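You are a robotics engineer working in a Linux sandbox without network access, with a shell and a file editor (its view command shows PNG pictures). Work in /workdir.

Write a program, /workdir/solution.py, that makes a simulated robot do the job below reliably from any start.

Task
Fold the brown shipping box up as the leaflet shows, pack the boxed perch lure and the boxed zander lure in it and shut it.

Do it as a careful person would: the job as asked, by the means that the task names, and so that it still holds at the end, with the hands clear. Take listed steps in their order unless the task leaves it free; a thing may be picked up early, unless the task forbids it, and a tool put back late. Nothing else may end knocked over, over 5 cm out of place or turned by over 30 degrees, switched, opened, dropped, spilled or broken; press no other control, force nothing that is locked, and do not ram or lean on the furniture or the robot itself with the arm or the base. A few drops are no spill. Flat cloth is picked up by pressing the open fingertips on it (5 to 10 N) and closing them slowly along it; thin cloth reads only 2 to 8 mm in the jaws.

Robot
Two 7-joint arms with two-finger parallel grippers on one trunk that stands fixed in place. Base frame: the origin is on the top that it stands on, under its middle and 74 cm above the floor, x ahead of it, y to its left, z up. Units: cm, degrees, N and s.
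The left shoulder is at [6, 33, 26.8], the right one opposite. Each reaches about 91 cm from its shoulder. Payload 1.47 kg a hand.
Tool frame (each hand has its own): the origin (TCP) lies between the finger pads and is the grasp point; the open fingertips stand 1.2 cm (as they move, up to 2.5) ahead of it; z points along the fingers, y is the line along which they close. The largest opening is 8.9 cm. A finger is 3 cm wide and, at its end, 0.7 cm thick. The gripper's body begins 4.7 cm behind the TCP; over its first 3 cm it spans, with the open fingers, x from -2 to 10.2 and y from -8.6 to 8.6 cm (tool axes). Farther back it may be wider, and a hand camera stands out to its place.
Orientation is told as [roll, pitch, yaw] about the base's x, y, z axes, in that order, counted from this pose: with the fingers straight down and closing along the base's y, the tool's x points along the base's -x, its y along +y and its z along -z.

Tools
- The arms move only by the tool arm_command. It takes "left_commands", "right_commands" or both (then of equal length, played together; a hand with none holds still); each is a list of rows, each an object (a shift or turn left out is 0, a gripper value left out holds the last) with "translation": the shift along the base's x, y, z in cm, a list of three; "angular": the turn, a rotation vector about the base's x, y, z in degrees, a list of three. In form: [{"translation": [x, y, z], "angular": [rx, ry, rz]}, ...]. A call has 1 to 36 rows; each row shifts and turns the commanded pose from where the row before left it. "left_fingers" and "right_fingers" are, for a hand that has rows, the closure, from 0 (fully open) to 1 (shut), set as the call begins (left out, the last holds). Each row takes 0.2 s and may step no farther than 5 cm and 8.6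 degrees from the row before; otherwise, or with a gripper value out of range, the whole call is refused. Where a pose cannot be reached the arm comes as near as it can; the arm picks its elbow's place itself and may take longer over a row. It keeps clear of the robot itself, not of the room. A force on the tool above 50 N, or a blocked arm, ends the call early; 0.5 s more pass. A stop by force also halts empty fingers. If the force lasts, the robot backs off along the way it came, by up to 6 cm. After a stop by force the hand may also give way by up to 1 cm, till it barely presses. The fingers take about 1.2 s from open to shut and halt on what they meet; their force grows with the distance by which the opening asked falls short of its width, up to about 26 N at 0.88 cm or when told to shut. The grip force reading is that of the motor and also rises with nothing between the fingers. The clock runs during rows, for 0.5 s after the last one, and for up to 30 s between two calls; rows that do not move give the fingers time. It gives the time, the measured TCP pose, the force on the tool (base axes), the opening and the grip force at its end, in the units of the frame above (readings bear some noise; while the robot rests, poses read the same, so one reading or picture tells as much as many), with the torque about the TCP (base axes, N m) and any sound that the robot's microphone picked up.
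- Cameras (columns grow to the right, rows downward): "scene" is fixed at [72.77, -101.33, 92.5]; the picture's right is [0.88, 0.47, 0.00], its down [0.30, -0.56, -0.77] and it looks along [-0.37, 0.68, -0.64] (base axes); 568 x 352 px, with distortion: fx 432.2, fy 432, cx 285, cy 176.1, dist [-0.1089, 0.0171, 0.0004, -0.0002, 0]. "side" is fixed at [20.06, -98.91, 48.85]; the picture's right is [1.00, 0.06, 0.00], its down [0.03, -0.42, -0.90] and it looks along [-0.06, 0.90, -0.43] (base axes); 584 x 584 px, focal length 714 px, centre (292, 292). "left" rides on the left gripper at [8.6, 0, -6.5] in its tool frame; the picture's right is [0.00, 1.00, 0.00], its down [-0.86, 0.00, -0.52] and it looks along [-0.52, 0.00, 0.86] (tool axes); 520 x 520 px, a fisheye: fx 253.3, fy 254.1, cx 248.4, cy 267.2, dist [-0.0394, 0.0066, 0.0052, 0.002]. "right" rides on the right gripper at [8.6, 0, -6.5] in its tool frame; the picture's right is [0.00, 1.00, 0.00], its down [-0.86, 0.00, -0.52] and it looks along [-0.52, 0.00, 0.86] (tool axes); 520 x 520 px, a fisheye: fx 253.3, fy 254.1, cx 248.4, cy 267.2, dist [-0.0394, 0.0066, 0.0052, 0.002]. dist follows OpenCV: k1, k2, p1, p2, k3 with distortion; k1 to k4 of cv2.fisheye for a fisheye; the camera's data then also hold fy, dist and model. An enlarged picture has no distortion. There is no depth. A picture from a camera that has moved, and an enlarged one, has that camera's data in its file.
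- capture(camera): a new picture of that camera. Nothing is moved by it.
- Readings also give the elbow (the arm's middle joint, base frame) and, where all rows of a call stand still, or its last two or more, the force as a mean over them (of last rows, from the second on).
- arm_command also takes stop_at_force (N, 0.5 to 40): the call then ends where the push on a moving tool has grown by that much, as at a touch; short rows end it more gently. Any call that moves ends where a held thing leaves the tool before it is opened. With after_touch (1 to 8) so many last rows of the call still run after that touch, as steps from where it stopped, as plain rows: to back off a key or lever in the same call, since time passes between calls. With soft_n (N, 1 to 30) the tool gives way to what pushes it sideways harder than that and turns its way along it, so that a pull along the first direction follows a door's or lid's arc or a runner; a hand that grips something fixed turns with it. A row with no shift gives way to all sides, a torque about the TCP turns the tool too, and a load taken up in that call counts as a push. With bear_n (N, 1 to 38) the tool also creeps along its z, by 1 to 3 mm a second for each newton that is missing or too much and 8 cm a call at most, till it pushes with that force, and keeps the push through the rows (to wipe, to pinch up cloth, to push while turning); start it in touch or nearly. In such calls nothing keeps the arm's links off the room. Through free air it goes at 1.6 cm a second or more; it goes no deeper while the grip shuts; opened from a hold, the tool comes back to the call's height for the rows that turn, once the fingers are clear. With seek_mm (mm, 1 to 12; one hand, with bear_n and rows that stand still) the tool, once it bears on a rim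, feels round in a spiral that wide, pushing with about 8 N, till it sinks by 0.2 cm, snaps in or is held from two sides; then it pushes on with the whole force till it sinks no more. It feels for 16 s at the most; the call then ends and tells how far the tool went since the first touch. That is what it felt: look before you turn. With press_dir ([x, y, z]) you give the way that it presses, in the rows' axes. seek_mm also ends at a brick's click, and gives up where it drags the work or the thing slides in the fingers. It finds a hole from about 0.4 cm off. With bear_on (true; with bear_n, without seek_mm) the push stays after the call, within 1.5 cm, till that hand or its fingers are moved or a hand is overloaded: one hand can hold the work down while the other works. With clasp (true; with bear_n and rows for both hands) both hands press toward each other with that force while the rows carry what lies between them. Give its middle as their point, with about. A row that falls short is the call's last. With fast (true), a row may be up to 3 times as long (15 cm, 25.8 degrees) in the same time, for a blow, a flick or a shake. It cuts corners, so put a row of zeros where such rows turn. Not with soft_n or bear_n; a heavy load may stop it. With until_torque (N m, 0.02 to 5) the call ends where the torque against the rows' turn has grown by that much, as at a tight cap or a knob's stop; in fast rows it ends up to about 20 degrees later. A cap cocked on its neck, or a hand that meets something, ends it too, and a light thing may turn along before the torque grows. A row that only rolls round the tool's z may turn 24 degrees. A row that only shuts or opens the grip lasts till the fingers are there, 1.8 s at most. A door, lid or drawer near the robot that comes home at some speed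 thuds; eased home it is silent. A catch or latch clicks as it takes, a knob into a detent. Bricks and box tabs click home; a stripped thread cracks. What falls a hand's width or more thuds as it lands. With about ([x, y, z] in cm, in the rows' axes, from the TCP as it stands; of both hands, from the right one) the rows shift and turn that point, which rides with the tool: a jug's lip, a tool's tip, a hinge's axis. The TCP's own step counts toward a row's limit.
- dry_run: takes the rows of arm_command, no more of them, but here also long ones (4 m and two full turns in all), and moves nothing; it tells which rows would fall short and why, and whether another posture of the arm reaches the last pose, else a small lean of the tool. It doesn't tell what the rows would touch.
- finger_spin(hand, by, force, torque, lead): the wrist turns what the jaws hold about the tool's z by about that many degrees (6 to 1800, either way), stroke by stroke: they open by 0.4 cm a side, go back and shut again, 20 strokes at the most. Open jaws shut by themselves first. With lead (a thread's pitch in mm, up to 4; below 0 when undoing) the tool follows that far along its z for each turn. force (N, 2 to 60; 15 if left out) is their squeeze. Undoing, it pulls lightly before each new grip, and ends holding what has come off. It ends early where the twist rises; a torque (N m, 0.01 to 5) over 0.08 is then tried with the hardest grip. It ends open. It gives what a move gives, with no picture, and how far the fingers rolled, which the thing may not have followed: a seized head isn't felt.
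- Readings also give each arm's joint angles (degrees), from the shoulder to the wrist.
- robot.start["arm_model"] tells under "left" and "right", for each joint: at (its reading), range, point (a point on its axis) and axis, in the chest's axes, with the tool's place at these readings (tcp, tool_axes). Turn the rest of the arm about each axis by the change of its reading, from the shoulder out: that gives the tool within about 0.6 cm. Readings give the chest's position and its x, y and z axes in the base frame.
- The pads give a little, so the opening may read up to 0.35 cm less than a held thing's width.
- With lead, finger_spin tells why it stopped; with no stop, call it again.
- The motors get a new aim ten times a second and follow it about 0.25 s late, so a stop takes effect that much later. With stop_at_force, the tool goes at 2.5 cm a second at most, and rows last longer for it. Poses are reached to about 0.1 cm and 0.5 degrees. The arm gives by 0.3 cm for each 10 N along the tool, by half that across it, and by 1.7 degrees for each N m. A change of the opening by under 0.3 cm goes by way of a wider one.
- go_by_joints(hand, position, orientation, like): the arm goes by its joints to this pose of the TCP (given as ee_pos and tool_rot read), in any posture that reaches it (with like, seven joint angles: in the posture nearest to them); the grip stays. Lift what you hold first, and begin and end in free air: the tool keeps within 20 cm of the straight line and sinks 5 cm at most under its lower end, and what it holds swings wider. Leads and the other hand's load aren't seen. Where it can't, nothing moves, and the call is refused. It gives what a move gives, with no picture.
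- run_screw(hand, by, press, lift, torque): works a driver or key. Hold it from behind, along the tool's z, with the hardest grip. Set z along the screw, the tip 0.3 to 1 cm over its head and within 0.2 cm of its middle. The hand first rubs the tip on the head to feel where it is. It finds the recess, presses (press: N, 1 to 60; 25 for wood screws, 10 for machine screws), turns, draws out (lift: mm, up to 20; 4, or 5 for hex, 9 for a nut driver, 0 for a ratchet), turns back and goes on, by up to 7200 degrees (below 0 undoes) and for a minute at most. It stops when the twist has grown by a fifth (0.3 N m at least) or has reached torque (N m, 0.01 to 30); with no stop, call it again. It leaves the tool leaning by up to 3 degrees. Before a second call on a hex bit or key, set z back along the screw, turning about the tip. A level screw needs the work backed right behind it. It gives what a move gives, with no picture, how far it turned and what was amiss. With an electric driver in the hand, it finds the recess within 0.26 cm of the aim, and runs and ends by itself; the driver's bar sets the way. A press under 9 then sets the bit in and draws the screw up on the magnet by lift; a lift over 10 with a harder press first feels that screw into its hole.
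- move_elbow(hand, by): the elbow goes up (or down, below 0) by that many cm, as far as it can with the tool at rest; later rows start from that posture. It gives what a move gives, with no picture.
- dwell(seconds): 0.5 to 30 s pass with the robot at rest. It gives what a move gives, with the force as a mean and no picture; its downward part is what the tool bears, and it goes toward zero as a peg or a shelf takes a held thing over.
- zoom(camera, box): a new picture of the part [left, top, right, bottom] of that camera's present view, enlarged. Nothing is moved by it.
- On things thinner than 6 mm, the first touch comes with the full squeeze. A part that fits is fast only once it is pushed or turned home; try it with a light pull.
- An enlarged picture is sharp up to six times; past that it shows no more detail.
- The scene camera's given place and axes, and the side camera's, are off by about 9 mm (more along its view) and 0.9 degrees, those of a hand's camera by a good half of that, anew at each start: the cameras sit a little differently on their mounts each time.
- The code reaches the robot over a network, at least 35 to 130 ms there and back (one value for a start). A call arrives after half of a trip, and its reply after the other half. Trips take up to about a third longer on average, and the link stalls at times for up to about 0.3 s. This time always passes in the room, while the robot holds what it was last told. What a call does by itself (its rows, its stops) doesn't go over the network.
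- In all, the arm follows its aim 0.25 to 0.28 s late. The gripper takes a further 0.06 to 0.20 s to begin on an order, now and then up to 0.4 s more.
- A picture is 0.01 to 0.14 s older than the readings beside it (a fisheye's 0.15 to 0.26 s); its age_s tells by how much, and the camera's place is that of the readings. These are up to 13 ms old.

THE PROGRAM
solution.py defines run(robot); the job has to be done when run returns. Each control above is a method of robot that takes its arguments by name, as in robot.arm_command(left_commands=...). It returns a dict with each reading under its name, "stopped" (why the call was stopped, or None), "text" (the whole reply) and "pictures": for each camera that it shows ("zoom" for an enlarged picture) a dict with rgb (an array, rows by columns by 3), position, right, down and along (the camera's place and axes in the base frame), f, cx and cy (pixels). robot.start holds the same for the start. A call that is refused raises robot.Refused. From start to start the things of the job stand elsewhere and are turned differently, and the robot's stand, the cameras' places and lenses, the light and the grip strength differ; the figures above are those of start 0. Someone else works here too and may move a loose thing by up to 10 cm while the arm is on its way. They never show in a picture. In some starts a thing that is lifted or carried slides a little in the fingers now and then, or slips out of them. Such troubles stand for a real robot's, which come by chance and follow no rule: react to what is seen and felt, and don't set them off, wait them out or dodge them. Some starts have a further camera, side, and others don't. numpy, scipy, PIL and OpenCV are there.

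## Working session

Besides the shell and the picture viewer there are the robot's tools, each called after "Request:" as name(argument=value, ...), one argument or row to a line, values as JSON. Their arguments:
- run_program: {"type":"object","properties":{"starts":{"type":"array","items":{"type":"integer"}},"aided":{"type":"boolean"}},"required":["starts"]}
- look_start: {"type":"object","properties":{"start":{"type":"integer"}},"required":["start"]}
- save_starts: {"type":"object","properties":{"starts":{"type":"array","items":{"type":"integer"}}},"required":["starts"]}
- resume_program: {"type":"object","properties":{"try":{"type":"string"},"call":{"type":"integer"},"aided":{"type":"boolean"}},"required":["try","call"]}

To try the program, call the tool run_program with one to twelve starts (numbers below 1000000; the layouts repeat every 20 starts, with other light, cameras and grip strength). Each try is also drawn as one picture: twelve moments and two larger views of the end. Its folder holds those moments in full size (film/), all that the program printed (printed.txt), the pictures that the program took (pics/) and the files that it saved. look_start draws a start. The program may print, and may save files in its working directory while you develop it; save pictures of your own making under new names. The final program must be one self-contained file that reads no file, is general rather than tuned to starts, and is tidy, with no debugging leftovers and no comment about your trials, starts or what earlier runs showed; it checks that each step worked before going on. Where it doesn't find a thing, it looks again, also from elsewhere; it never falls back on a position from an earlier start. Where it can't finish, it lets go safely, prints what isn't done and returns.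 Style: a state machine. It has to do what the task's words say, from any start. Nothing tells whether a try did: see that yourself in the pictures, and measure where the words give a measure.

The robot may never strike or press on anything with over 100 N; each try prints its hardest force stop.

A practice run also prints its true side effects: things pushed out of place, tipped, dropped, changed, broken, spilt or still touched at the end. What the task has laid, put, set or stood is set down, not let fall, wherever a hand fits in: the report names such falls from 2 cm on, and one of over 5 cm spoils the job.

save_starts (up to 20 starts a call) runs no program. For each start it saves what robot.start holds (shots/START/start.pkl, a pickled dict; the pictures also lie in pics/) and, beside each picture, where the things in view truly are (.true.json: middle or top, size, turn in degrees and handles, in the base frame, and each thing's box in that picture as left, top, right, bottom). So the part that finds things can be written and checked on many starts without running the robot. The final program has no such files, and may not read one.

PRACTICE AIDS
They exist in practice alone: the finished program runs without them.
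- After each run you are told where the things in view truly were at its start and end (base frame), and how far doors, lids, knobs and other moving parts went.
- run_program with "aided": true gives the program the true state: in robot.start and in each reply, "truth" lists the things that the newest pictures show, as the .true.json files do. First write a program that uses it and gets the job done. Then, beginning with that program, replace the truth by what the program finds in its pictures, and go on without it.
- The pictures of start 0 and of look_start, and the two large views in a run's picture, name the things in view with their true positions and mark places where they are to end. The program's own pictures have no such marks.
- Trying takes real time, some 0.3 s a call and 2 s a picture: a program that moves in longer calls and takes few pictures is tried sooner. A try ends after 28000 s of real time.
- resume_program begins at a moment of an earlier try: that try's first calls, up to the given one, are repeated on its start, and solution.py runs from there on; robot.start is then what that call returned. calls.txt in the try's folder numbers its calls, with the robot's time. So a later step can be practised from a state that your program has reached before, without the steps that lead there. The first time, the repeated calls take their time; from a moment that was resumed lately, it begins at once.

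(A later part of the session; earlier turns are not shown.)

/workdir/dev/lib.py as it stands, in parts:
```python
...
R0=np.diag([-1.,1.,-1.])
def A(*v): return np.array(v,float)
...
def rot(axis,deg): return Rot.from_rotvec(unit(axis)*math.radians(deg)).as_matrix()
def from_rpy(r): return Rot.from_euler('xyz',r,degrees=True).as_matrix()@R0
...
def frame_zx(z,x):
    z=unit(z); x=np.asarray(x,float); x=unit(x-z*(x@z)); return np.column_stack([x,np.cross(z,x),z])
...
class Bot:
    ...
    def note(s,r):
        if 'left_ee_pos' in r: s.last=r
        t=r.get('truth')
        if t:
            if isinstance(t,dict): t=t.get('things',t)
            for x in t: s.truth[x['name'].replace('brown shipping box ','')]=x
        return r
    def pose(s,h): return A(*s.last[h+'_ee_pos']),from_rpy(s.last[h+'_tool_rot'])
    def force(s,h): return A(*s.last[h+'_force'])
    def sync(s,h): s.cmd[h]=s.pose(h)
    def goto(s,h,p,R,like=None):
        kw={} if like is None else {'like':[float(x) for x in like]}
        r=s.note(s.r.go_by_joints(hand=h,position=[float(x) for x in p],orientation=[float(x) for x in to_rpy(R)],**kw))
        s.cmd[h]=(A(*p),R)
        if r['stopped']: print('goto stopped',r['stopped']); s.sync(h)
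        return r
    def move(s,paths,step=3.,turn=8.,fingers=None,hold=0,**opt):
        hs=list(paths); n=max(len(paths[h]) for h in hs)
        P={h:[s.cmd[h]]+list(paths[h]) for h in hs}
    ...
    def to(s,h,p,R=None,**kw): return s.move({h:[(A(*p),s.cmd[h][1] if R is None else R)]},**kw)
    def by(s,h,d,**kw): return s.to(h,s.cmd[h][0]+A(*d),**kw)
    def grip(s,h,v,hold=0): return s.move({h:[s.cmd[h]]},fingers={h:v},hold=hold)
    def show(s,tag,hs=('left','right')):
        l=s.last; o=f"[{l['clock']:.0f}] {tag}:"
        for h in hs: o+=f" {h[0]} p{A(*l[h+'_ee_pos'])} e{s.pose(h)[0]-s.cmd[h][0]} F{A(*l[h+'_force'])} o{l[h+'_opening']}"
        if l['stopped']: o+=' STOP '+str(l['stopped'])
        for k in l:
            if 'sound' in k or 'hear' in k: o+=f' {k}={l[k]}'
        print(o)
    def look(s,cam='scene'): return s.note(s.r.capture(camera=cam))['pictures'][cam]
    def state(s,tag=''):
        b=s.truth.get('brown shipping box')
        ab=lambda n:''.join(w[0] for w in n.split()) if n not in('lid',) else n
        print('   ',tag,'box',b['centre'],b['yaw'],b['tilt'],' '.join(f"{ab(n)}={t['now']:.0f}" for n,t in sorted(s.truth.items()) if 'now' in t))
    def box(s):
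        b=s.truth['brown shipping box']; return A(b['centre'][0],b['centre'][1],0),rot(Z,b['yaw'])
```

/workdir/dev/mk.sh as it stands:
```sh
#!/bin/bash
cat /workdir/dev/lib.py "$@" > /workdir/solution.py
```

View /workdir/runs/004_start0/film.png

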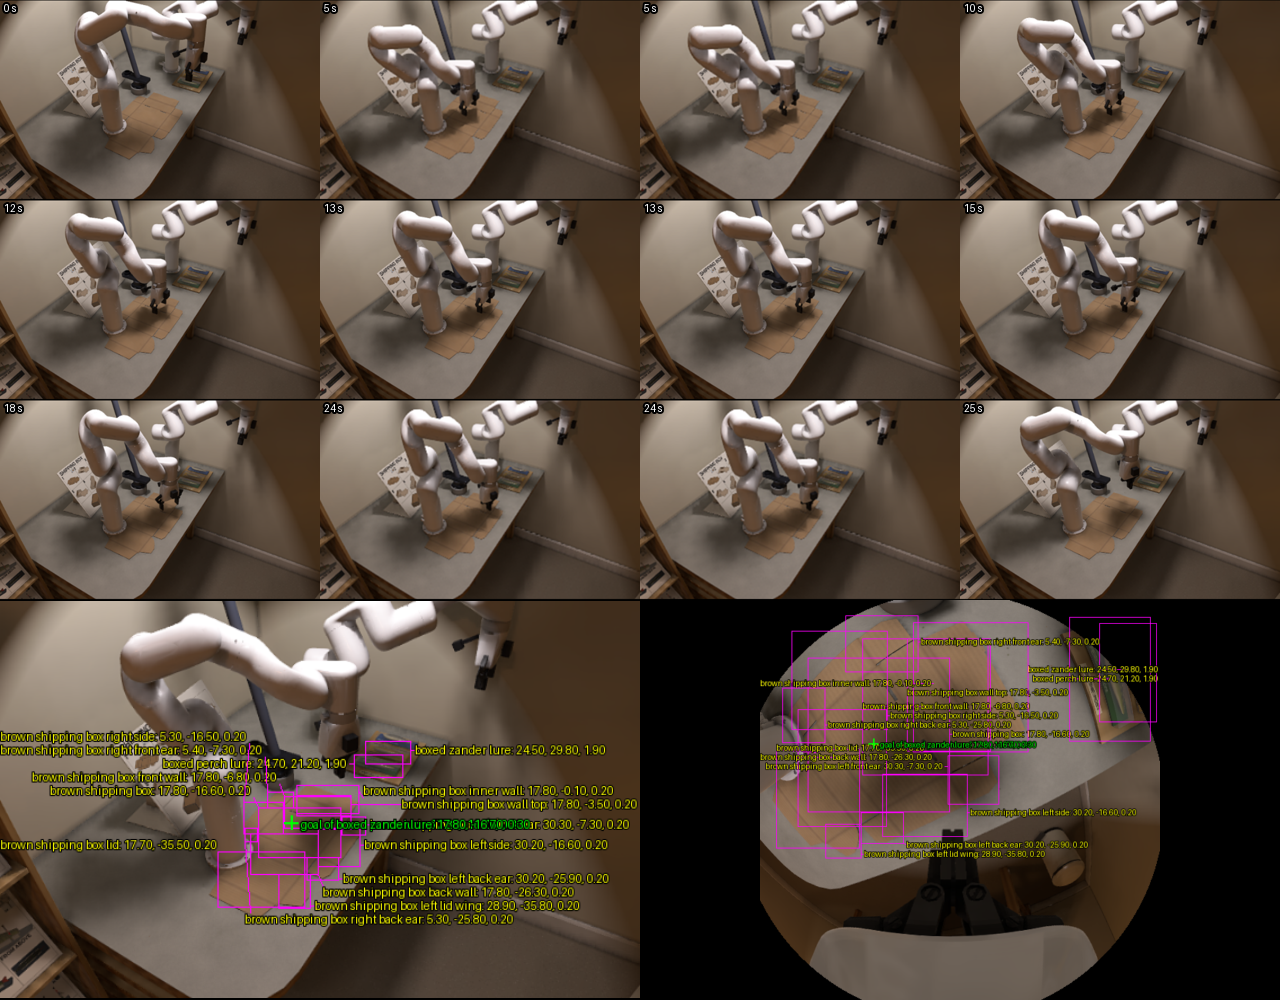

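```bash
cd /workdir/dev; python3 - <<'E'
s=open('lib.py').read()
s=s.replace("""            if r['stopped']:
                for h in hs: s.sync(h)
                return r
""","""            short=[l for l in r['text'].split('\\n') if 'out of reach' in l]
            if short: print('  SHORT',short)
            if r['stopped'] or short:
                for h in hs: s.sync(h)
                return r
""")
s=s.replace("""        if 'left_ee_pos' in r: s.last=r
""","""        if 'left_ee_pos' in r: s.last=r
        s.n+=1
        for l in r['text'].split('\\n'):
            if l and not l.startswith(('left_','right_','chest','clock','taken')) and 'allow a turn' not in l and 'out of reach' not in l: print('  TEXT',s.n-1,l)
""")
s=s.replace('''o=f"[{l['clock']:.0f}] {tag}:"''','''o=f"[{s.n-1} {l['clock']:.0f}s] {tag}:"''')
open('lib.py','w').write(s)
E
cat > e1.py <<'E'
def run(robot):
    b=Bot(robot); b.state()
    c,Rb=b.box(); h='left'; H=(h,)
    b.goto('right',A(35,-45,30),R0)
    R=from_rpy([0,0,0])
    b.goto(h,c+A(5,0,15),R,like=[60,0,0,100,0,100,-120])
    r=b.to(h,c+A(5,0,4),R); b.show('above',H)
    r=b.to(h,c+A(5,0,0),step=0.3,stop_at_force=4); b.show('touch',H)
    b.by(h,[0,0,0],hold=3); b.show('still',H)
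    b.by(h,[0,0,-0.3],hold=3); b.show('press',H)
    b.by(h,[0,0,0],hold=3); b.show('still',H)
    for i in range(4):
        b.by(h,[1,3,0],step=0.5); b.show('drag',H); b.look(); b.state()
    b.to(h,b.cmd[h][0],rot(Z,-30)@R,turn=3); b.show('turn',H); b.look(); b.state()
    b.by(h,[0,0,4]); b.show('up',H)
    b.grip(h,1); b.show('shut',H)
    r=b.by(h,[0,0,-5],step=0.3,stop_at_force=4); b.show('touch',H)
    b.by(h,[0,0,15]); b.show('up',H)
E
./mk.sh e1.py
```

```text
(no output)
```

Request:
run_program(
  starts=[0],
  aided=true,
)

```text
start 0: the program ran to its end; ended at 34 s after 21 calls; force stops 0; side effects: none; picture: runs/005_start0/film.png
truly, at the start (base frame, cm): brown shipping box middle [17.8, -16.6, 0.2], turned 180.0 degrees; boxed perch lure middle [24.7, 21.2, 1.9], turned 1.0 degrees; brown shipping box inside top [17.8, -16.7, 0.3], turned 180.0 degrees; boxed zander lure middle [24.5, 29.8, 1.9], turned 1.0 degrees; brown shipping box left front ear middle [30.3, -7.3, 0.2], turned to -0.0 degrees (shut 90.0, open 0.0); brown shipping box left side middle [30.2, -16.6, 0.2], turned to -0.0 degrees (shut 90.0, open 0.0); brown shipping box left back ear middle [30.2, -25.9, 0.2], turned to 0.0 degrees (shut 90.0, open 0.0); brown shipping box front wall middle [17.8, -6.8, 0.2], turned to -0.0 degrees (shut 90.0, open 0.0); brown shipping box wall top middle [17.8, -3.5, 0.2], turned to 0.0 degrees (shut 90.0, open 0.0); brown shipping box inner wall middle [17.8, -0.1, 0.2], turned to 0.0 degrees (shut 90.0, open 0.0); brown shipping box back wall middle [17.8, -26.3, 0.2], turned to -0.0 degrees (shut 90.0, open 0.0); boxed roach lure middle [24.4, 38.4, 1.9], turned 1.0 degrees; brown shipping box left lid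 wing middle [28.9, -35.8, 0.2], turned to 0.0 degrees (shut 90.0, open 0.0); order board middle [24.6, 29.0, 0.6], turned 1.0 degrees; brown shipping box right front ear middle [5.4, -7.3, 0.2], turned to -0.0 degrees (shut 90.0, open 0.0); brown shipping box lid middle [17.7, -35.5, 0.2], turned to -0.0 degrees (shut 90.0, open 0.0)
truly, at the end (base frame, cm): brown shipping box middle [20.8, -9.0, 0.2], turned -179.0 degrees; boxed perch lure middle [24.7, 21.2, 1.9], turned 1.0 degrees; brown shipping box inside top [20.8, -9.1, 0.3], turned -179.0 degrees; boxed zander lure middle [24.5, 29.8, 1.9], turned 1.0 degrees; brown shipping box left side middle [33.3, -8.8, 0.2], turned to 0.0 degrees (shut 90.0, open 0.0); brown shipping box left front ear middle [33.1, 0.5, 0.2], turned to 0.0 degrees (shut 90.0, open 0.0); brown shipping box front wall middle [20.7, 0.8, 0.2], turned to 0.0 degrees (shut 90.0, open 0.0); brown shipping box wall top middle [20.6, 4.2, 0.2], turned to 0.1 degrees (shut 90.0, open 0.0); brown shipping box inner wall middle [20.6, 7.5, 0.2], turned to 0.0 degrees (shut 90.0, open 0.0); brown shipping box left back ear middle [33.4, -18.1, 0.2], turned to 0.1 degrees (shut 90.0, open 0.0); brown shipping box back wall middle [20.9, -18.7, 0.2], turned to 0.0 degrees (shut 90.0, open 0.0); brown shipping box right side middle [8.3, -9.1, 0.2], turned to 0.1 degrees (shut 90.0, open 0.0); brown shipping box right front ear middle [8.2, 0.2, 0.2], turned to 0.0 degrees (shut 90.0, open 0.0); brown shipping box right back ear middle [8.5, -18.4, 0.2], turned to 0.1 degrees (shut 90.0, open 0.0); brown shipping box lid middle [21.0, -27.9, 0.2], turned to -0.0 degrees (shut 90.0, open 0.0); brown shipping box left lid wing middle [32.2, -28.1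, 0.2], turned to 0.0 degrees (shut 90.0, open 0.0)
truly, parts that move: brown shipping box left front ear turns from 90 (shut) to 0 (open) degrees: -0 at the start, -0 to -0 on the way, 0 at the end; brown shipping box left side turns from 90 (shut) to 0 (open) degrees: -0 at the start, -0 to -0 on the way, 0 at the end; brown shipping box left back ear turns from 90 (shut) to 0 (open) degrees: 0 at the start, 0 to 0.1 on the way, 0.1 at the end; brown shipping box front wall turns from 90 (shut) to 0 (open) degrees: -0 at the start, -0 to -0 on the way, 0 at the end; brown shipping box wall top turns from 90 (shut) to 0 (open) degrees: 0 at the start, 0 to 0.1 on the way, 0.1 at the end; brown shipping box inner wall turns from 90 (shut) to 0 (open) degrees: 0 at the start, 0 to 0 on the way, 0 at the end; brown shipping box back wall turns from 90 (shut) to 0 (open) degrees: -0 at the start, -0 to -0 on the way, 0 at the end; brown shipping box left lid wing turns from 90 (shut) to 0 (open) degrees: 0 at the start, 0 to 0 on the way, 0 at the end
  box [17.8, -16.6, 0.2] 180.0 0 bw=-0 fw=-0 iw=0 lbe=0 lfe=-0 llw=0 ls=-0 lid=-0 rfe=-0 wt=0
[3 9s] above: l p[ 22.98 -16.42   3.91] e[ 0.18  0.18 -0.09] F[ 0.2 -0.3 -0.2] o8.89
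  TEXT 4 stopped in row 11 (left hand): the force on the tool changed by as much as was asked; the commanded pose now lies on the row's line, as far along as the tool got
[4 12s] touch: l p[ 22.87 -16.65   1.54] e[0. 0. 0.] F[-0.1  0.6  0.8] o8.89 STOP stopped in row 11 (left hand): the force on the tool changed by as much as was asked; the commanded pose now lies on the row's line, as far along as the tool got
[5 13s] still: l p[ 22.88 -16.66   1.54] e[ 0.01 -0.01  0.  ] F[-0.1  0.9  0.4] o8.89
[6 14s] press: l p[ 22.88 -16.66   1.52] e[ 0.01 -0.01  0.28] F[-0.5  1.3  5.2] o8.89
[7 16s] still: l p[ 22.88 -16.66   1.52] e[ 0.01 -0.01  0.28] F[-0.2  1.1  5.2] o8.89
[8 18s] drag: l p[ 23.71 -13.86   1.49] e[-0.16 -0.21  0.25] F[-0.3 -3.   5.7] o8.97
     box [18.4, -15.1, 0.2] -180.0 0 bw=0 fw=0 iw=0 lbe=0 lfe=0 llw=0 ls=0 lid=-0 lf=-0 rbe=0 rfe=0 rlw=0 rs=0 wt=0
[10 20s] drag: l p[ 24.7  -10.87   1.48] e[-0.17 -0.22  0.24] F[-1.1 -0.3  6.5] o8.97
     box [19.2, -13.0, 0.2] -180.0 0 bw=0 fw=0 iw=0 lbe=0 lfe=0 llw=0 ls=0 lid=0 lf=-0 rbe=0 rfe=0 rlw=0 rs=0 wt=0
[12 22s] drag: l p[25.74 -7.86  1.46] e[-0.13 -0.21  0.22] F[-2.1 -1.7  7.1] o8.97
     box [20.0, -11.1, 0.2] -179.0 0 bw=0 fw=-0 iw=0 lbe=0 lfe=0 llw=0 ls=0 lid=-0 lf=-0 rbe=0 rfe=0 rlw=0 rs=0 wt=0
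[14 24s] drag: l p[26.72 -4.72  1.45] e[-0.15 -0.07  0.21] F[-1.9 -1.8  7.6] o8.97
     box [20.9, -9.0, 0.2] -179.0 0 bw=0 fw=-0 iw=0 lbe=0 lfe=0 llw=0 ls=0 lid=-0 lf=-0 rbe=0 rfe=0 rlw=0 rs=0 wt=0
[16 27s] turn: l p[26.92 -4.59  1.4 ] e[0.05 0.06 0.16] F[1.3 0.3 7.4] o8.98
     box [20.8, -9.0, 0.2] -179.0 0 bw=0 fw=-0 iw=0 lbe=0 lfe=-0 llw=0 ls=0 lid=-0 lf=-0 rbe=0 rfe=0 rlw=0 rs=0 wt=0
[18 28s] up: l p[26.71 -4.42  5.09] e[-0.16  0.23 -0.15] F[-0.4  0.4  0.7] o8.88
[19 30s] shut: l p[26.72 -4.43  5.09] e[-0.15  0.22 -0.15] F[ 0.5  0.3 -0.1] o0.0
  TEXT 20 stopped in row 11 (left hand): the force on the tool changed by as much as was asked; the commanded pose now lies on the row's line, as far along as the tool got
[20 32s] touch: l p[26.71 -4.6   2.73] e[0. 0. 0.] F[0.  0.6 2.3] o0.0 STOP stopped in row 11 (left hand): the force on the tool changed by as much as was asked; the commanded pose now lies on the row's line, as far along as the tool got
[21 34s] up: l p[26.93 -4.65 17.64] e[ 0.22 -0.05 -0.09] F[ 0.7 -0.7 -0.5] o0.0
```

```bash
cd /workdir/dev; python3 - <<'E'
s=open('lib.py').read()
s=s.replace("and 'allow a turn' not in l","and not l.startswith('stopped in') and 'allow a turn' not in l")
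s=s.replace("""o+=' STOP '+str(l['stopped'])""","""o+=' STOP '+str(l['stopped']).split(': ')[-1][:40]""")
s+='''
    def fix(s,h,p,R=None,**kw):
        """go and correct the error that is left"""
        r=s.to(h,p,R,**kw); e=A(*p)-s.pose(h)[0]
        return r
'''
open('lib.py','w').write(s)
E
cat > e2.py <<'E'
def run(robot):
    b=Bot(robot); b.state()
    c,Rb=b.box(); U,V=Rb[:,0],Rb[:,1]
    P=lambda u,v,z: c+u*U+v*V+z*Z
    Rr=frame_zx(-Z,-U)
    b.goto('left',P(22,0,20),frame_zx(-Z,V),like=[60,-20,0,130,0,100,-120])
    b.goto('right',P(-4,0,15),Rr)
    b.grip('right',1)
    b.to('right',P(-4,0,3.5)); b.by('right',[0,0,-2],step=0.3,stop_at_force=4); b.by('right',[0,0,-0.45],hold=2); b.show('hold')
    h='left'; H=(h,)
    th=15
    R=rot(V,th)@frame_zx(-Z,V)
    print(R)
    # outer finger tip pad corner in tool frame
    sy=np.sign(R[:,1]@U); tip=A(0,sy*4.45,1.22)
    at=lambda p,R=R: (p-R@tip,R)
    b.to(h,*at(P(16.5,0,1.5))); b.show('above',H)
    b.by(h,[0,0,-2],step=0.2,stop_at_force=3); b.show('touch',H)
    b.by(h,[0,0,0.05]); 
    b.by(h,-2*U,step=0.2,stop_at_force=3); b.show('edge',H)
    p0=b.pose(h)[0]+R@tip; print('tip',Rb.T@(p0-c)); b.look(); b.state()
    b.look('left')
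    for a in (5,10,20,30,45,60):
        r=5.75 if a<25 else 5.3
        b.to(h,*at(P(9.4+r*math.cos(math.radians(a)),0,0.25+r*math.sin(math.radians(a)))),step=0.3,hold=2); b.show(f'a{a}',H); b.look(); b.state()
    b.look('left')
E
./mk.sh e2.py
```

```text
(no output)
```

Request:
run_program(
  starts=[15],
  aided=true,
)

```text
start 15: the program ran to its end; ended at 37 s after 25 calls; force stops 0; side effects: lure box is still touched; picture: runs/006_start15/film.png
truly, at the start (base frame, cm): brown shipping box middle [33.1, 11.2, 0.2], turned 95.0 degrees; boxed perch lure middle [35.6, 51.5, 1.9], turned 107.0 degrees; brown shipping box inside top [33.0, 11.2, 0.3], turned 95.0 degrees; boxed zander lure middle [27.4, 48.9, 1.9], turned 107.0 degrees; brown shipping box left front ear middle [43.4, -0.4, 0.2], turned to -0.0 degrees (shut 90.0, open 0.0); order board middle [28.2, 49.1, 0.6], turned 107.0 degrees; brown shipping box wall top middle [46.2, 12.3, 0.2], turned to -0.0 degrees (shut 90.0, open 0.0); brown shipping box front wall middle [42.8, 12.0, 0.2], turned to -0.0 degrees (shut 90.0, open 0.0); brown shipping box inner wall middle [49.5, 12.6, 0.2], turned to -0.0 degrees (shut 90.0, open 0.0); brown shipping box left side middle [34.2, -1.2, 0.2], turned to -0.0 degrees (shut 90.0, open 0.0); brown shipping box right front ear middle [41.3, 24.4, 0.2], turned to -0.0 degrees (shut 90.0, open 0.0); boxed roach lure middle [19.2, 46.3, 1.9], turned 107.0 degrees; brown shipping box right side middle [32.1, 23.6, 0.2], turned to -0.0 degrees (shut 90.0, open 0.0); brown shipping box left back ear middle [25.0, -2.0, 0.2], turned to 0.0 degrees (shut 90.0, open 0.0); brown shipping box back wall middle [23.4, 10.3,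 0.2], turned to -0.0 degrees (shut 90.0, open 0.0); brown shipping box right back ear middle [22.8, 22.8, 0.2], turned to 0.0 degrees (shut 90.0, open 0.0)
truly, at the end (base frame, cm): brown shipping box middle [33.2, 11.2, 0.2], turned 95.0 degrees; boxed perch lure middle [35.6, 51.5, 1.9], turned 107.0 degrees; brown shipping box inside top [33.0, 11.2, 0.3], turned 95.0 degrees; boxed zander lure middle [27.4, 48.9, 1.9], turned 107.0 degrees; brown shipping box right side middle [32.1, 23.6, 0.2], turned to 0.0 degrees (shut 90.0, open 0.0); brown shipping box left side middle [34.2, -1.2, 0.2], turned to 0.0 degrees (shut 90.0, open 0.0); brown shipping box back wall middle [23.5, 10.3, 0.2], turned to 0.0 degrees (shut 90.0, open 0.0); brown shipping box front wall middle [42.9, 12.0, 0.2], turned to 0.0 degrees (shut 90.0, open 0.0); brown shipping box right back ear middle [22.9, 22.8, 0.2], turned to 0.0 degrees (shut 90.0, open 0.0); brown shipping box right front ear middle [41.3, 24.4, 0.2], turned to 0.0 degrees (shut 90.0, open 0.0); brown shipping box left back ear middle [25.0, -2.0, 0.2], turned to 0.0 degrees (shut 90.0, open 0.0); brown shipping box left front ear middle [43.5, -0.4, 0.2], turned to -0.0 degrees (shut 90.0, open 0.0); brown shipping box wall top middle [46.2, 12.3, 0.2], turned to -0.0 degrees (shut 90.0, open 0.0); brown shipping box inner wall middle [49.6, 12.6, 0.2], turned to -0.0 degrees (shut 90.0, open 0.0); brown shipping box lid middle [14.3, 9.6, 0.2], turned to -0.0 degrees (shut 90.0, open 0.0); brown shipping box right lid wing middle [13.0, 20.7, 0.2], turned to -0.0 degrees (shut 90.0, open 0.0)
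truly, parts that move: brown shipping box left front ear turns from 90 (shut) to 0 (open) degrees: -0 at the start, -0 to -0 on the way, -0 at the end; brown shipping box wall top turns from 90 (shut) to 0 (open) degrees: -0 at the start, -0 to -0 on the way, -0 at the end; brown shipping box front wall turns from 90 (shut) to 0 (open) degrees: -0 at the start, -0 to -0 on the way, 0 at the end; brown shipping box inner wall turns from 90 (shut) to 0 (open) degrees: -0 at the start, -0 to -0 on the way, -0 at the end; brown shipping box left side turns from 90 (shut) to 0 (open) degrees: -0 at the start, -0 to -0 on the way, 0 at the end; brown shipping box right front ear turns from 90 (shut) to 0 (open) degrees: -0 at the start, -0 to -0 on the way, 0 at the end; brown shipping box right side turns from 90 (shut) to 0 (open) degrees: -0 at the start, -0 to -0 on the way, 0 at the end; brown shipping box left back ear turns from 90 (shut) to 0 (open) degrees: 0 at the start, 0 to 0 on the way, 0 at the end
     box [33.1, 11.2, 0.2] 95.0 0 bw=-0 fw=-0 iw=-0 lbe=0 lfe=-0 ls=-0 rbe=0 rfe=-0 rs=-0 wt=-0
[6 19s] hold: l p[31.19 33.1  20.03] e[ 0.01 -0.02  0.03] F[-0.7  0.2 -1. ] o8.88 r p[33.44  7.35  2.73] e[0.09 0.07 0.44] F[-2.3 -2.1  8.5] o0.01
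[[-1.   -0.08  0.02]
 [-0.09  0.96 -0.26]
 [ 0.   -0.26 -0.97]]
[7 21s] above: l p[32.28 23.62  3.78] e[ 0.27 -0.05 -0.05] F[1.  0.3 0.4] o8.88
[8 23s] touch: l p[32.03 23.7   2.43] e[0. 0. 0.] F[-0.6 -0.7  2.2] o8.88 STOP the force on the tool changed by as much
[10 26s] edge: l p[32.22 22.46  2.64] e[0. 0. 0.] F[-0.5 -0.8  1.6] o8.88 STOP the force on the tool changed by as much
tip [15.28 -0.1   0.31]
     box [33.2, 11.2, 0.2] 95.0 0 bw=0 fw=0 iw=-0 lbe=0 lfe=0 llw=0 ls=0 lid=-0 rbe=0 rfe=0 rlw=-0 rs=-0 wt=-0
[13 28s] a5: l p[32.12 22.37  2.97] e[-0.01  0.07 -0.11] F[ 0.6  0.9 -0.7] o8.88
     box [33.2, 11.2, 0.2] 95.0 0 bw=0 fw=0 iw=-0 lbe=0 lfe=0 llw=0 ls=0 lid=-0 rbe=0 rfe=0 rlw=-0 rs=-0 wt=-0
[15 29s] a10: l p[32.08 22.34  3.5 ] e[-0.05  0.1  -0.08] F[ 0.7  0.  -0.5] o8.88
     box [33.2, 11.2, 0.2] 95.0 0 bw=0 fw=0 iw=-0 lbe=0 lfe=0 llw=0 ls=0 lid=-0 rbe=0 rfe=0 rlw=-0 rs=-0 wt=-0
[17 31s] a20: l p[32.12 22.07  4.48] e[-0.04  0.09 -0.07] F[ 0.  -0.6  0.4] o8.88
     box [33.2, 11.2, 0.2] 95.0 0 bw=0 fw=0 iw=-0 lbe=0 lfe=-0 llw=0 ls=0 lid=-0 rbe=0 rfe=0 rlw=-0 rs=-0 wt=-0
[19 33s] a30: l p[32.26 21.29  5.12] e[ 0.03  0.12 -0.11] F[-0.4 -0.6 -0.3] o8.88
     box [33.2, 11.2, 0.2] 95.0 0 bw=0 fw=0 iw=-0 lbe=0 lfe=-0 llw=0 ls=0 lid=-0 rbe=0 rfe=0 rlw=-0 rs=0 wt=-0
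[21 35s] a45: l p[32.3  20.34  6.23] e[-0.    0.01 -0.1 ] F[ 0.4  0.1 -0.5] o8.88
     box [33.2, 11.2, 0.2] 95.0 0 bw=0 fw=0 iw=-0 lbe=0 lfe=-0 llw=0 ls=0 lid=-0 rbe=0 rfe=0 rlw=-0 rs=0 wt=-0
[23 37s] a60: l p[32.31 19.4   7.08] e[-0.09  0.16 -0.09] F[-0.3 -0.2  0.2] o8.88
     box [33.2, 11.2, 0.2] 95.0 0 bw=0 fw=0 iw=-0 lbe=0 lfe=-0 llw=0 ls=0 lid=-0 rbe=0 rfe=0 rlw=-0 rs=0 wt=-0
```

```bash
cd /workdir/runs/006_start15; ls pics | grep left; python3 -c "
import cv2,numpy as np,glob
f=sorted(glob.glob('pics/*left.png'))
a=cv2.imread(f[1]); b=cv2.imread(sorted(glob.glob('pics/*scene.png'))[1])
cv2.imwrite('/tmp/m.png',np.hstack([cv2.resize(a,None,fx=1.6,fy=1.6,interpolation=cv2.INTER_CUBIC),cv2.resize(b[:,150:502],(832,832),interpolation=cv2.INTER_CUBIC)]))
"
```

```text
000_left.json
000_left.png
016_left.json
016_left.png
029_left.json
029_left.png
```

View /tmp/m.png

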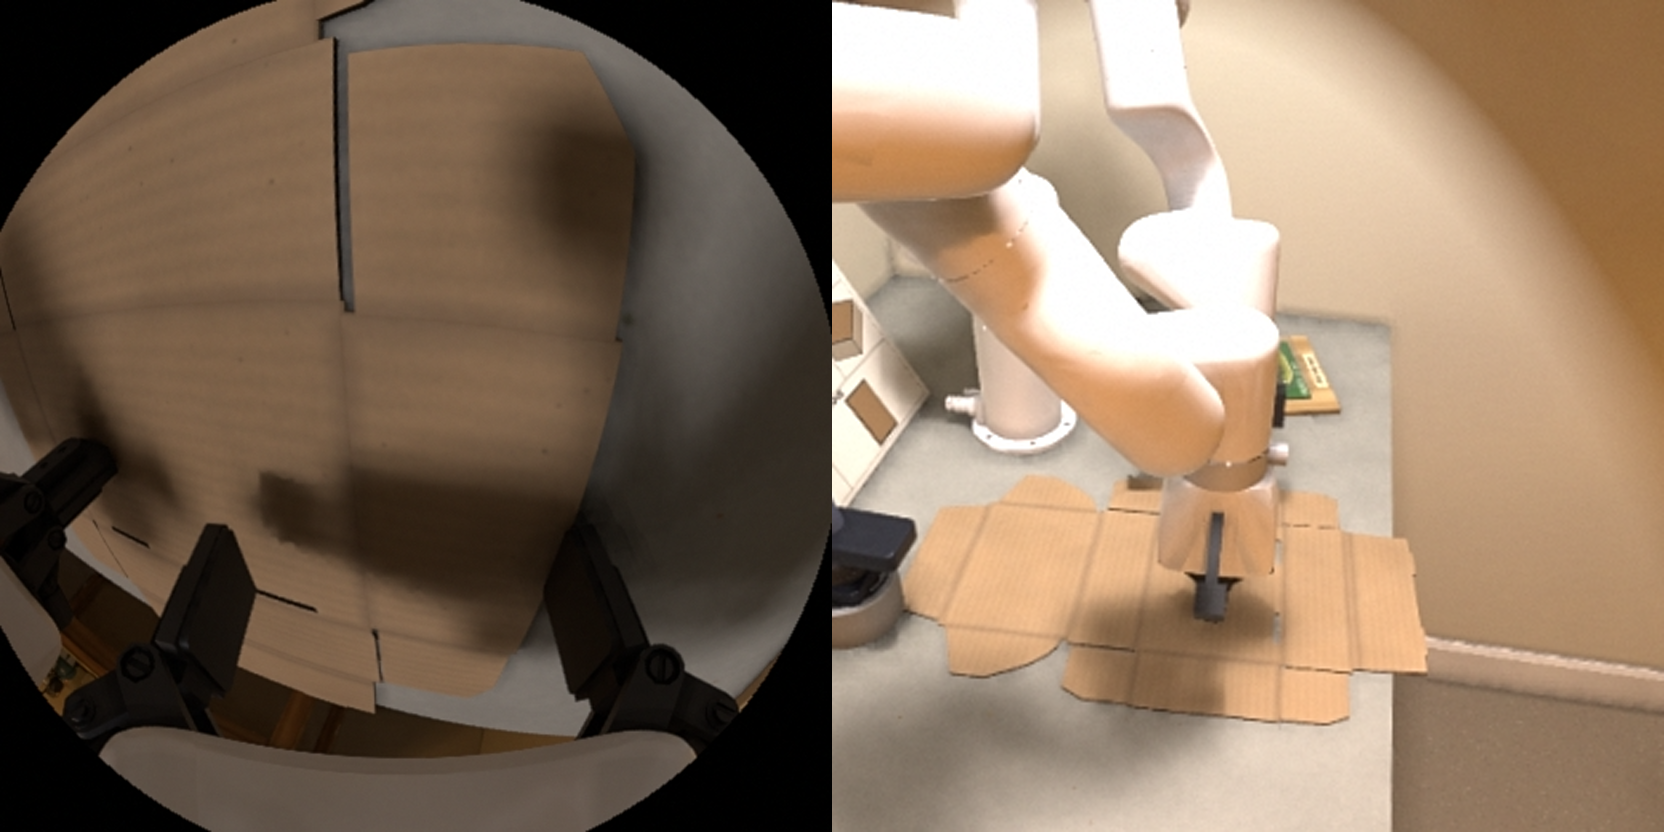

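```bash
cd /workdir; ls . dev runs; cat runs/006_start15/calls.txt | head -12
```

```text
.:
dev
pics
runs
shots
solution.py
start0

dev:
e1.py
e2.py
lib.py
mk.sh

runs:
002_start5
003_start5
004_start0
005_start0
006_start15
1 6.7 s go_by_joints
2 12.7 s go_by_joints
3 14.7 s arm_command
4 16.1 s arm_command
5 17.6 s arm_command
6 18.8 s arm_command
7 20.8 s arm_command
8 23.1 s arm_command
9 23.9 s arm_command
10 26.0 s arm_command
11 26.1 s capture
12 26.2 s capture
```

```bash
cd /workdir/dev; cat > e2.py <<'E'
def run(robot):
    b=Bot(robot); b.look(); b.state()
    h='left'; H=(h,)
    for th,push,dz in ((0,0.3,0.0),(15,0.3,0.0),(30,0.3,0.0),(45,0.3,0.0)):
        c,Rb=b.box(); U,V=Rb[:,0],Rb[:,1]
        P=lambda u,v,z: c+u*U+v*V+z*Z
        R=rot(V,th)@frame_zx(-Z,V)
        sy=np.sign(R[:,1]@U); tip=A(0,sy*4.45,1.22)
        at=lambda p,R=R: (p-R@tip,R)
        def tp(tag):
            p,Rm=b.pose(h); print('    ',tag,'tip',Rb.T@(p+Rm@tip-c),'F',Rb.T@b.force(h),b.last[h+'_opening'],b.last['stopped'] is not None)
        print('th',th)
        if th==0: R=rot(V,6)@R; at=lambda p,R=R: (p-R@tip,R)
        b.to(h,*at(P(16.5,0,4)));b.to(h,*at(P(16.5,0,1.2)))
        b.by(h,[0,0,-2],step=0.15,stop_at_force=3); tp('touch')
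        b.by(h,[0,0,-0.1],hold=3); tp('press')
        for i in range(7):
            b.by(h,-0.25*U,hold=3); tp('in')
            if b.force(h)@U>4: break
        for i in range(3):
            b.by(h,-0.1*U+0.4*Z,step=0.15,hold=3); tp('up')
        b.look(); b.state()
        if b.truth['right side']['now']>5: break
E
./mk.sh e2.py
```

```text
(no output)
```

Request:
resume_program(
  try="006_start15",
  call=6,
  aided=true,
)

```text
start 15: the program ran to its end; ended at 88 s after 50 calls; force stops 0; side effects: lure box is still touched; picture: runs/007_start15/film.png
truly, at the start (base frame, cm): brown shipping box middle [33.1, 11.2, 0.2], turned 95.0 degrees; boxed perch lure middle [35.6, 51.5, 1.9], turned 107.0 degrees; brown shipping box inside top [33.0, 11.2, 0.3], turned 95.0 degrees; boxed zander lure middle [27.4, 48.9, 1.9], turned 107.0 degrees; brown shipping box left front ear middle [43.4, -0.4, 0.2], turned to -0.0 degrees (shut 90.0, open 0.0); order board middle [28.2, 49.1, 0.6], turned 107.0 degrees; brown shipping box wall top middle [46.2, 12.3, 0.2], turned to -0.0 degrees (shut 90.0, open 0.0); brown shipping box front wall middle [42.8, 12.0, 0.2], turned to -0.0 degrees (shut 90.0, open 0.0); brown shipping box inner wall middle [49.5, 12.6, 0.2], turned to -0.0 degrees (shut 90.0, open 0.0); brown shipping box left side middle [34.2, -1.2, 0.2], turned to -0.0 degrees (shut 90.0, open 0.0); brown shipping box right front ear middle [41.3, 24.4, 0.2], turned to -0.0 degrees (shut 90.0, open 0.0); boxed roach lure middle [19.2, 46.3, 1.9], turned 107.0 degrees; brown shipping box right side middle [32.1, 23.6, 0.2], turned to -0.0 degrees (shut 90.0, open 0.0); brown shipping box left back ear middle [25.0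, -2.0, 0.2], turned to 0.0 degrees (shut 90.0, open 0.0); brown shipping box back wall middle [23.4, 10.3, 0.2], turned to -0.0 degrees (shut 90.0, open 0.0); brown shipping box right back ear middle [22.8, 22.8, 0.2], turned to 0.0 degrees (shut 90.0, open 0.0)
truly, at the end (base frame, cm): brown shipping box middle [33.1, 10.0, 0.2], turned 94.0 degrees; boxed perch lure middle [35.6, 51.5, 1.9], turned 107.0 degrees; brown shipping box inside top [32.9, 10.0, 0.3], turned 94.0 degrees; boxed zander lure middle [27.4, 48.9, 1.9], turned 107.0 degrees; brown shipping box right side middle [32.1, 22.5, 0.2], turned to -0.0 degrees (shut 90.0, open 0.0); brown shipping box left side middle [34.0, -2.4, 0.2], turned to 0.0 degrees (shut 90.0, open 0.0); brown shipping box front wall middle [42.8, 10.8, 0.2], turned to 0.0 degrees (shut 90.0, open 0.0); brown shipping box right back ear middle [22.9, 21.7, 0.2], turned to 0.0 degrees (shut 90.0, open 0.0); brown shipping box back wall middle [23.4, 9.3, 0.2], turned to -0.0 degrees (shut 90.0, open 0.0); brown shipping box right front ear middle [41.4, 23.2, 0.2], turned to 0.0 degrees (shut 90.0, open 0.0); brown shipping box wall top middle [46.2, 11.0, 0.2], turned to -0.0 degrees (shut 90.0, open 0.0); brown shipping box left front ear middle [43.3, -1.7, 0.2], turned to 0.0 degrees (shut 90.0, open 0.0); brown shipping box left back ear middle [24.8, -3.1, 0.2], turned to 0.0 degrees (shut 90.0, open 0.0); brown shipping box inner wall middle [49.5, 11.3, 0.2], turned to -0.0 degrees (shut 90.0, open 0.0); brown shipping box lid middle [14.2, 8.6, 0.2], turned to 0.0 degrees (shut 90.0, open 0.0); brown shipping box right lid wing middle [13.0, 19.7, 0.2], turned to 0.0 degrees (shut 90.0, open 0.0)
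truly, parts that move: brown shipping box left front ear turns from 90 (shut) to 0 (open) degrees: -0 at the start, -0 to -0 on the way, 0 at the end; brown shipping box wall top turns from 90 (shut) to 0 (open) degrees: -0 at the start, -0 to -0 on the way, -0 at the end; brown shipping box front wall turns from 90 (shut) to 0 (open) degrees: -0 at the start, -0 to -0 on the way, 0 at the end; brown shipping box inner wall turns from 90 (shut) to 0 (open) degrees: -0 at the start, -0 to -0 on the way, -0 at the end; brown shipping box left side turns from 90 (shut) to 0 (open) degrees: -0 at the start, -0 to -0 on the way, 0 at the end; brown shipping box right front ear turns from 90 (shut) to 0 (open) degrees: -0 at the start, -0 to -0 on the way, 0 at the end; brown shipping box right side turns from 90 (shut) to 0 (open) degrees: -0 at the start, -0 to -0 on the way, -0 at the end; brown shipping box left back ear turns from 90 (shut) to 0 (open) degrees: 0 at the start, 0 to 0 on the way, 0 at the end
 up tip [16.06 -0.04  1.1 ] F [ 0.47 -0.34  0.9 ] 8.86 False
     box [33.1, 11.2, 0.2] 95.0 0 bw=0 fw=-0 iw=-0 lbe=0 lfe=-0 llw=0 ls=0 lid=-0 rbe=0 rfe=-0 rlw=-0 rs=0 wt=-0
th 15
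     touch tip [16.52  0.2   0.15] F [ 0.18 -0.22  0.2 ] 8.86 True
     press tip [16.56  0.19  0.11] F [0.65 1.65 3.6 ] 8.92 False
     in tip [16.38  0.08  0.09] F [2.39 3.2  6.1 ] 8.92 False
     in tip [16.18  0.03  0.11] F [4.35 2.63 8.8 ] 8.92 False
     up tip [15.94  0.06  0.29] F [0.95 0.52 0.1 ] 8.88 False
     up tip [15.82  0.18  0.8 ] F [ 0.46  0.66 -0.3 ] 8.88 False
     up tip [15.84  0.17  1.21] F [-0.47  0.34  1.1 ] 8.88 False
     box [33.1, 11.2, 0.2] 95.0 0 bw=0 fw=0 iw=-0 lbe=0 lfe=-0 llw=0 ls=0 lid=-0 rbe=0 rfe=0 rlw=0 rs=0 wt=-0
th 30
     touch tip [16.52 -0.08  0.25] F [-0.01 -0.1   2.3 ] 8.88 True
     press tip [16.47 -0.07  0.21] F [ 1.19 -1.31  2.8 ] 8.9 False
     in tip [16.27 -0.06  0.23] F [2.64 0.37 3.5 ] 8.9 False
     in tip [15.97 -0.02  0.23] F [1.95 0.53 2.8 ] 8.9 False
     in tip [15.81 -0.01  0.25] F [ 1.2 -0.   3.2] 8.9 False
     in tip [15.53  0.02  0.14] F [1.99 0.93 4.  ] 8.9 False
     in tip [15.33  0.01  0.21] F [-0.19  0.12  1.3 ] 8.9 False
     in tip [15.05 -0.05  0.17] F [ 1.27 -0.41  3.  ] 8.97 False
     in tip [14.73  0.05  0.25] F [0.96 0.62 1.8 ] 8.89 False
     up tip [14.62  0.05  0.53] F [ 0.26 -0.52 -0.2 ] 8.88 False
     up tip [14.55 -0.03  0.92] F [ 0.88 -0.28  0.  ] 8.88 False
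     up tip [14.46 -0.05  1.31] F [ 0.14  0.49 -0.2 ] 8.88 False
     box [33.1, 10.5, 0.2] 95.0 0 bw=-0 fw=0 iw=-0 lbe=0 lfe=0 llw=0 ls=0 lid=0 rbe=0 rfe=0 rlw=0 rs=0 wt=-0
th 45
     touch tip [16.51  0.05  0.42] F [0.04 0.5  0.4 ] 8.88 True
     press tip [16.55  0.05  0.37] F [0.27 0.78 2.8 ] 8.88 False
     in tip [16.38  0.02  0.45] F [1.1 0.  2.4] 8.88 False
     in tip [16.2   0.05  0.42] F [ 1.78 -0.36  2.9 ] 8.94 False
     in tip [15.83  0.11  0.34] F [ 2.25 -0.7   3.  ] 8.94 False
     in tip [15.54  0.11  0.39] F [-0.07  0.31  2.  ] 8.87 False
     in tip [15.4   0.07  0.44] F [1.07 0.71 2.2 ] 8.87 False
     in tip [15.08  0.14  0.34] F [0.34 0.47 2.2 ] 8.93 False
     in tip [14.84  0.09  0.29] F [ 0.87 -0.38  2.  ] 8.93 False
     up tip [14.66  0.09  0.68] F [-0.6   0.05  0.  ] 8.89 False
     up tip [14.65  0.1   1.07] F [-0.37  0.33  0.  ] 8.89 False
     up tip [14.55  0.08  1.47] F [-0.42 -0.16 -0.4 ] 8.89 False
     box [33.1, 10.0, 0.2] 94.0 0 bw=-0 fw=0 iw=-0 lbe=0 lfe=0 llw=0 ls=0 lid=0 rbe=0 rfe=0 rlw=0 rs=-0 wt=-0
```

```bash
cd /workdir/dev; cat > e2.py <<'E'
def run(robot):
    b=Bot(robot); b.look(); b.state(); b.show('begin')
    b.move({'right':[b.cmd['right']]},hold=8,bear_n=15,bear_on=True); b.show('bear')
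    h='left'; H=(h,)
    for th in (8,20,35):
        c,Rb=b.box(); U,V=Rb[:,0],Rb[:,1]
        P=lambda u,v,z: c+u*U+v*V+z*Z
        R=rot(V,th)@frame_zx(-Z,V)
        sy=np.sign(R[:,1]@U); tip=A(0,sy*4.45,1.22)
        at=lambda p,R=R: (p-R@tip,R)
        def tp(tag):
            p,Rm=b.pose(h); print('    ',tag,'tip',Rb.T@(p+Rm@tip-c),'F',Rb.T@b.force(h),b.last[h+'_opening'],'R',Rb.T@b.force('right'),Rb.T@(b.pose('right')[0]-c))
        print('th',th)
        b.to(h,*at(P(15.9,0,4)));b.to(h,*at(P(15.9,0,1.2)))
        b.by(h,[0,0,-2],step=0.15,stop_at_force=3); tp('touch')
        b.by(h,[0,0,-0.05],hold=3); tp('press')
        for i in range(4):
            b.by(h,-0.25*U,hold=3); tp('in')
        for i in range(3):
            b.by(h,-0.1*U+0.3*Z,step=0.1,hold=3); tp('up')
        b.look(); b.state()
        if b.truth['right side']['now']>5: break
E
./mk.sh e2.py
```

```text
(no output)
```

Request:
resume_program(
  try="006_start15",
  call=6,
  aided=true,
)

```text
start 15: the program ran to its end; ended at 40 s after 14 calls; force stops 0; side effects: lure box is still touched; lure box right side is still touched; picture: runs/008_start15/film.png
truly, at the start (base frame, cm): brown shipping box middle [33.1, 11.2, 0.2], turned 95.0 degrees; boxed perch lure middle [35.6, 51.5, 1.9], turned 107.0 degrees; brown shipping box inside top [33.0, 11.2, 0.3], turned 95.0 degrees; boxed zander lure middle [27.4, 48.9, 1.9], turned 107.0 degrees; brown shipping box left front ear middle [43.4, -0.4, 0.2], turned to -0.0 degrees (shut 90.0, open 0.0); order board middle [28.2, 49.1, 0.6], turned 107.0 degrees; brown shipping box wall top middle [46.2, 12.3, 0.2], turned to -0.0 degrees (shut 90.0, open 0.0); brown shipping box front wall middle [42.8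, 12.0, 0.2], turned to -0.0 degrees (shut 90.0, open 0.0); brown shipping box inner wall middle [49.5, 12.6, 0.2], turned to -0.0 degrees (shut 90.0, open 0.0); brown shipping box left side middle [34.2, -1.2, 0.2], turned to -0.0 degrees (shut 90.0, open 0.0); brown shipping box right front ear middle [41.3, 24.4, 0.2], turned to -0.0 degrees (shut 90.0, open 0.0); boxed roach lure middle [19.2, 46.3, 1.9], turned 107.0 degrees; brown shipping box right side middle [32.1, 23.6, 0.2], turned to -0.0 degrees (shut 90.0, open 0.0); brown shipping box left back ear middle [25.0, -2.0, 0.2], turned to 0.0 degrees (shut 90.0, open 0.0); brown shipping box back wall middle [23.4, 10.3, 0.2], turned to -0.0 degrees (shut 90.0, open 0.0); brown shipping box right back ear middle [22.8, 22.8, 0.2], turned to 0.0 degrees (shut 90.0, open 0.0)
truly, at the end (base frame, cm): brown shipping box middle [33.2, 11.0, 0.2], turned 96.0 degrees; boxed perch lure middle [35.6, 51.5, 1.9], turned 107.0 degrees; brown shipping box inside top [33.0, 10.9, 0.3], turned 96.0 degrees; boxed zander lure middle [27.4, 48.9, 1.9], turned 107.0 degrees; brown shipping box right side middle [32.0, 23.3, 0.5], turned to 7.1 degrees (shut 90.0, open 0.0); brown shipping box left side middle [34.4, -1.4, 0.2], turned to 0.0 degrees (shut 90.0, open 0.0); brown shipping box right front ear middle [41.2, 24.2, 0.5], turned to 0.0 degrees (shut 90.0, open 0.0); brown shipping box right back ear middle [22.8, 22.4, 0.5], turned to 0.1 degrees (shut 90.0, open 0.0); brown shipping box front wall middle [42.9, 11.9, 0.2], turned to 0.1 degrees (shut 90.0, open 0.0); brown shipping box back wall middle [23.5, 10.0, 0.2], turned to 0.0 degrees (shut 90.0, open 0.0); brown shipping box left front ear middle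 [43.6, -0.5, 0.2], turned to 0.0 degrees (shut 90.0, open 0.0); brown shipping box left back ear middle [25.2, -2.3, 0.2], turned to 0.0 degrees (shut 90.0, open 0.0); brown shipping box wall top middle [46.3, 12.2, 0.2], turned to -0.0 degrees (shut 90.0, open 0.0); brown shipping box inner wall middle [49.6, 12.6, 0.2], turned to -0.0 degrees (shut 90.0, open 0.0); brown shipping box lid middle [14.4, 9.1, 0.2], turned to -0.0 degrees (shut 90.0, open 0.0); brown shipping box right lid wing middle [13.0, 20.2, 0.2], turned to -0.0 degrees (shut 90.0, open 0.0)
truly, parts that move: brown shipping box left front ear turns from 90 (shut) to 0 (open) degrees: -0 at the start, -0 to -0 on the way, 0 at the end; brown shipping box wall top turns from 90 (shut) to 0 (open) degrees: -0 at the start, -0 to -0 on the way, -0 at the end; brown shipping box front wall turns from 90 (shut) to 0 (open) degrees: -0 at the start, -0 to 0.1 on the way, 0.1 at the end; brown shipping box inner wall turns from 90 (shut) to 0 (open) degrees: -0 at the start, -0 to -0 on the way, -0 at the end; brown shipping box left side turns from 90 (shut) to 0 (open) degrees: -0 at the start, -0 to -0 on the way, 0 at the end; brown shipping box right front ear turns from 90 (shut) to 0 (open) degrees: -0 at the start, -0 to -0 on the way, 0 at the end; brown shipping box right side turns from 90 (shut) to 0 (open) degrees: -0 at the start, -0 to 7.1 on the way, 7.1 at the end; brown shipping box left back ear turns from 90 (shut) to 0 (open) degrees: 0 at the start, 0 to 0 on the way, 0 at the end
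     box [33.1, 11.2, 0.2] 95.0 0 bw=0 fw=0 iw=-0 lbe=0 lfe=0 llw=0 ls=0 lid=-0 rbe=0 rfe=-0 rs=0 wt=-0
[1 19s] begin: l p[31.19 33.1  20.03] e[0. 0. 0.] F[-0.7  0.6 -0.8] o8.88 r p[33.44  7.3   2.71] e[0. 0. 0.] F[-3.1 -1.8  8.8] o0.0
[2 21s] bear: l p[31.19 33.1  20.03] e[0. 0. 0.] F[ 0.7 -0.1 -0.4] o8.88 r p[33.46  7.32  2.69] e[0. 0. 0.] F[-5.2 -4.8 16.2] o0.0
th 8
     touch tip [15.92 -0.16  0.07] F [-0.41 -0.06  1.1 ] 8.88 R [-3.9   3.65 15.2 ] [-3.87  0.06  2.7 ]
     press tip [15.93 -0.16  0.07] F [0.63 0.35 0.6 ] 8.88 R [-2.81  3.46 15.2 ] [-3.87  0.06  2.7 ]
     in tip [15.72 -0.19  0.05] F [1.19 1.   2.7 ] 8.88 R [-3.68  3.84 13.9 ] [-3.86  0.06  2.7 ]
     in tip [15.48 -0.14  0.08] F [ 3.92 -1.15  1.7 ] 8.88 R [-3.88  2.75 15.2 ] [-3.86  0.06  2.7 ]
     in tip [15.46 -0.11  0.04] F [9.54 0.07 8.4 ] 8.93 R [-3.51  3.52 14.6 ] [-3.86  0.05  2.7 ]
     in tip [15.44 -0.12  0.03] F [15.34  2.07 12.6 ] 8.93 R [-3.98  3.86 15.5 ] [-3.87  0.04  2.7 ]
     up tip [15.2   0.03  0.17] F [10.9  -0.45  0.3 ] 8.93 R [-6.1   2.54 13.9 ] [-4.01 -0.03  2.72]
     up tip [15.17  0.04  0.49] F [10.34 -2.31  0.3 ] 8.93 R [-5.52  2.29 13.9 ] [-4.02 -0.04  2.72]
     up tip [15.13  0.03  0.8 ] F [10.35 -2.21 -0.1 ] 8.93 R [-5.52  2.29 14.2 ] [-4.02 -0.04  2.72]
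     box [33.2, 11.0, 0.2] 96.0 0 bw=0 fw=0 iw=-0 lbe=0 lfe=0 llw=0 ls=0 lid=-0 rbe=0 rfe=0 rlw=-0 rs=7 wt=-0
```

```bash
cd /workdir; head -12 runs/008_start15/printed.txt
```

```text
     box [33.1, 11.2, 0.2] 95.0 0 bw=0 fw=0 iw=-0 lbe=0 lfe=0 llw=0 ls=0 lid=-0 rbe=0 rfe=-0 rs=0 wt=-0
[1 19s] begin: l p[31.19 33.1  20.03] e[0. 0. 0.] F[-0.7  0.6 -0.8] o8.88 r p[33.44  7.3   2.71] e[0. 0. 0.] F[-3.1 -1.8  8.8] o0.0
[2 21s] bear: l p[31.19 33.1  20.03] e[0. 0. 0.] F[ 0.7 -0.1 -0.4] o8.88 r p[33.46  7.32  2.69] e[0. 0. 0.] F[-5.2 -4.8 16.2] o0.0
th 8
     touch tip [15.92 -0.16  0.07] F [-0.41 -0.06  1.1 ] 8.88 R [-3.9   3.65 15.2 ] [-3.87  0.06  2.7 ]
     press tip [15.93 -0.16  0.07] F [0.63 0.35 0.6 ] 8.88 R [-2.81  3.46 15.2 ] [-3.87  0.06  2.7 ]
     in tip [15.72 -0.19  0.05] F [1.19 1.   2.7 ] 8.88 R [-3.68  3.84 13.9 ] [-3.86  0.06  2.7 ]
     in tip [15.48 -0.14  0.08] F [ 3.92 -1.15  1.7 ] 8.88 R [-3.88  2.75 15.2 ] [-3.86  0.06  2.7 ]
     in tip [15.46 -0.11  0.04] F [9.54 0.07 8.4 ] 8.93 R [-3.51  3.52 14.6 ] [-3.86  0.05  2.7 ]
     in tip [15.44 -0.12  0.03] F [15.34  2.07 12.6 ] 8.93 R [-3.98  3.86 15.5 ] [-3.87  0.04  2.7 ]
     up tip [15.2   0.03  0.17] F [10.9  -0.45  0.3 ] 8.93 R [-6.1   2.54 13.9 ] [-4.01 -0.03  2.72]
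     up tip [15.17  0.04  0.49] F [10.34 -2.31  0.3 ] 8.93 R [-5.52  2.29 13.9 ] [-4.02 -0.04  2.72]
```

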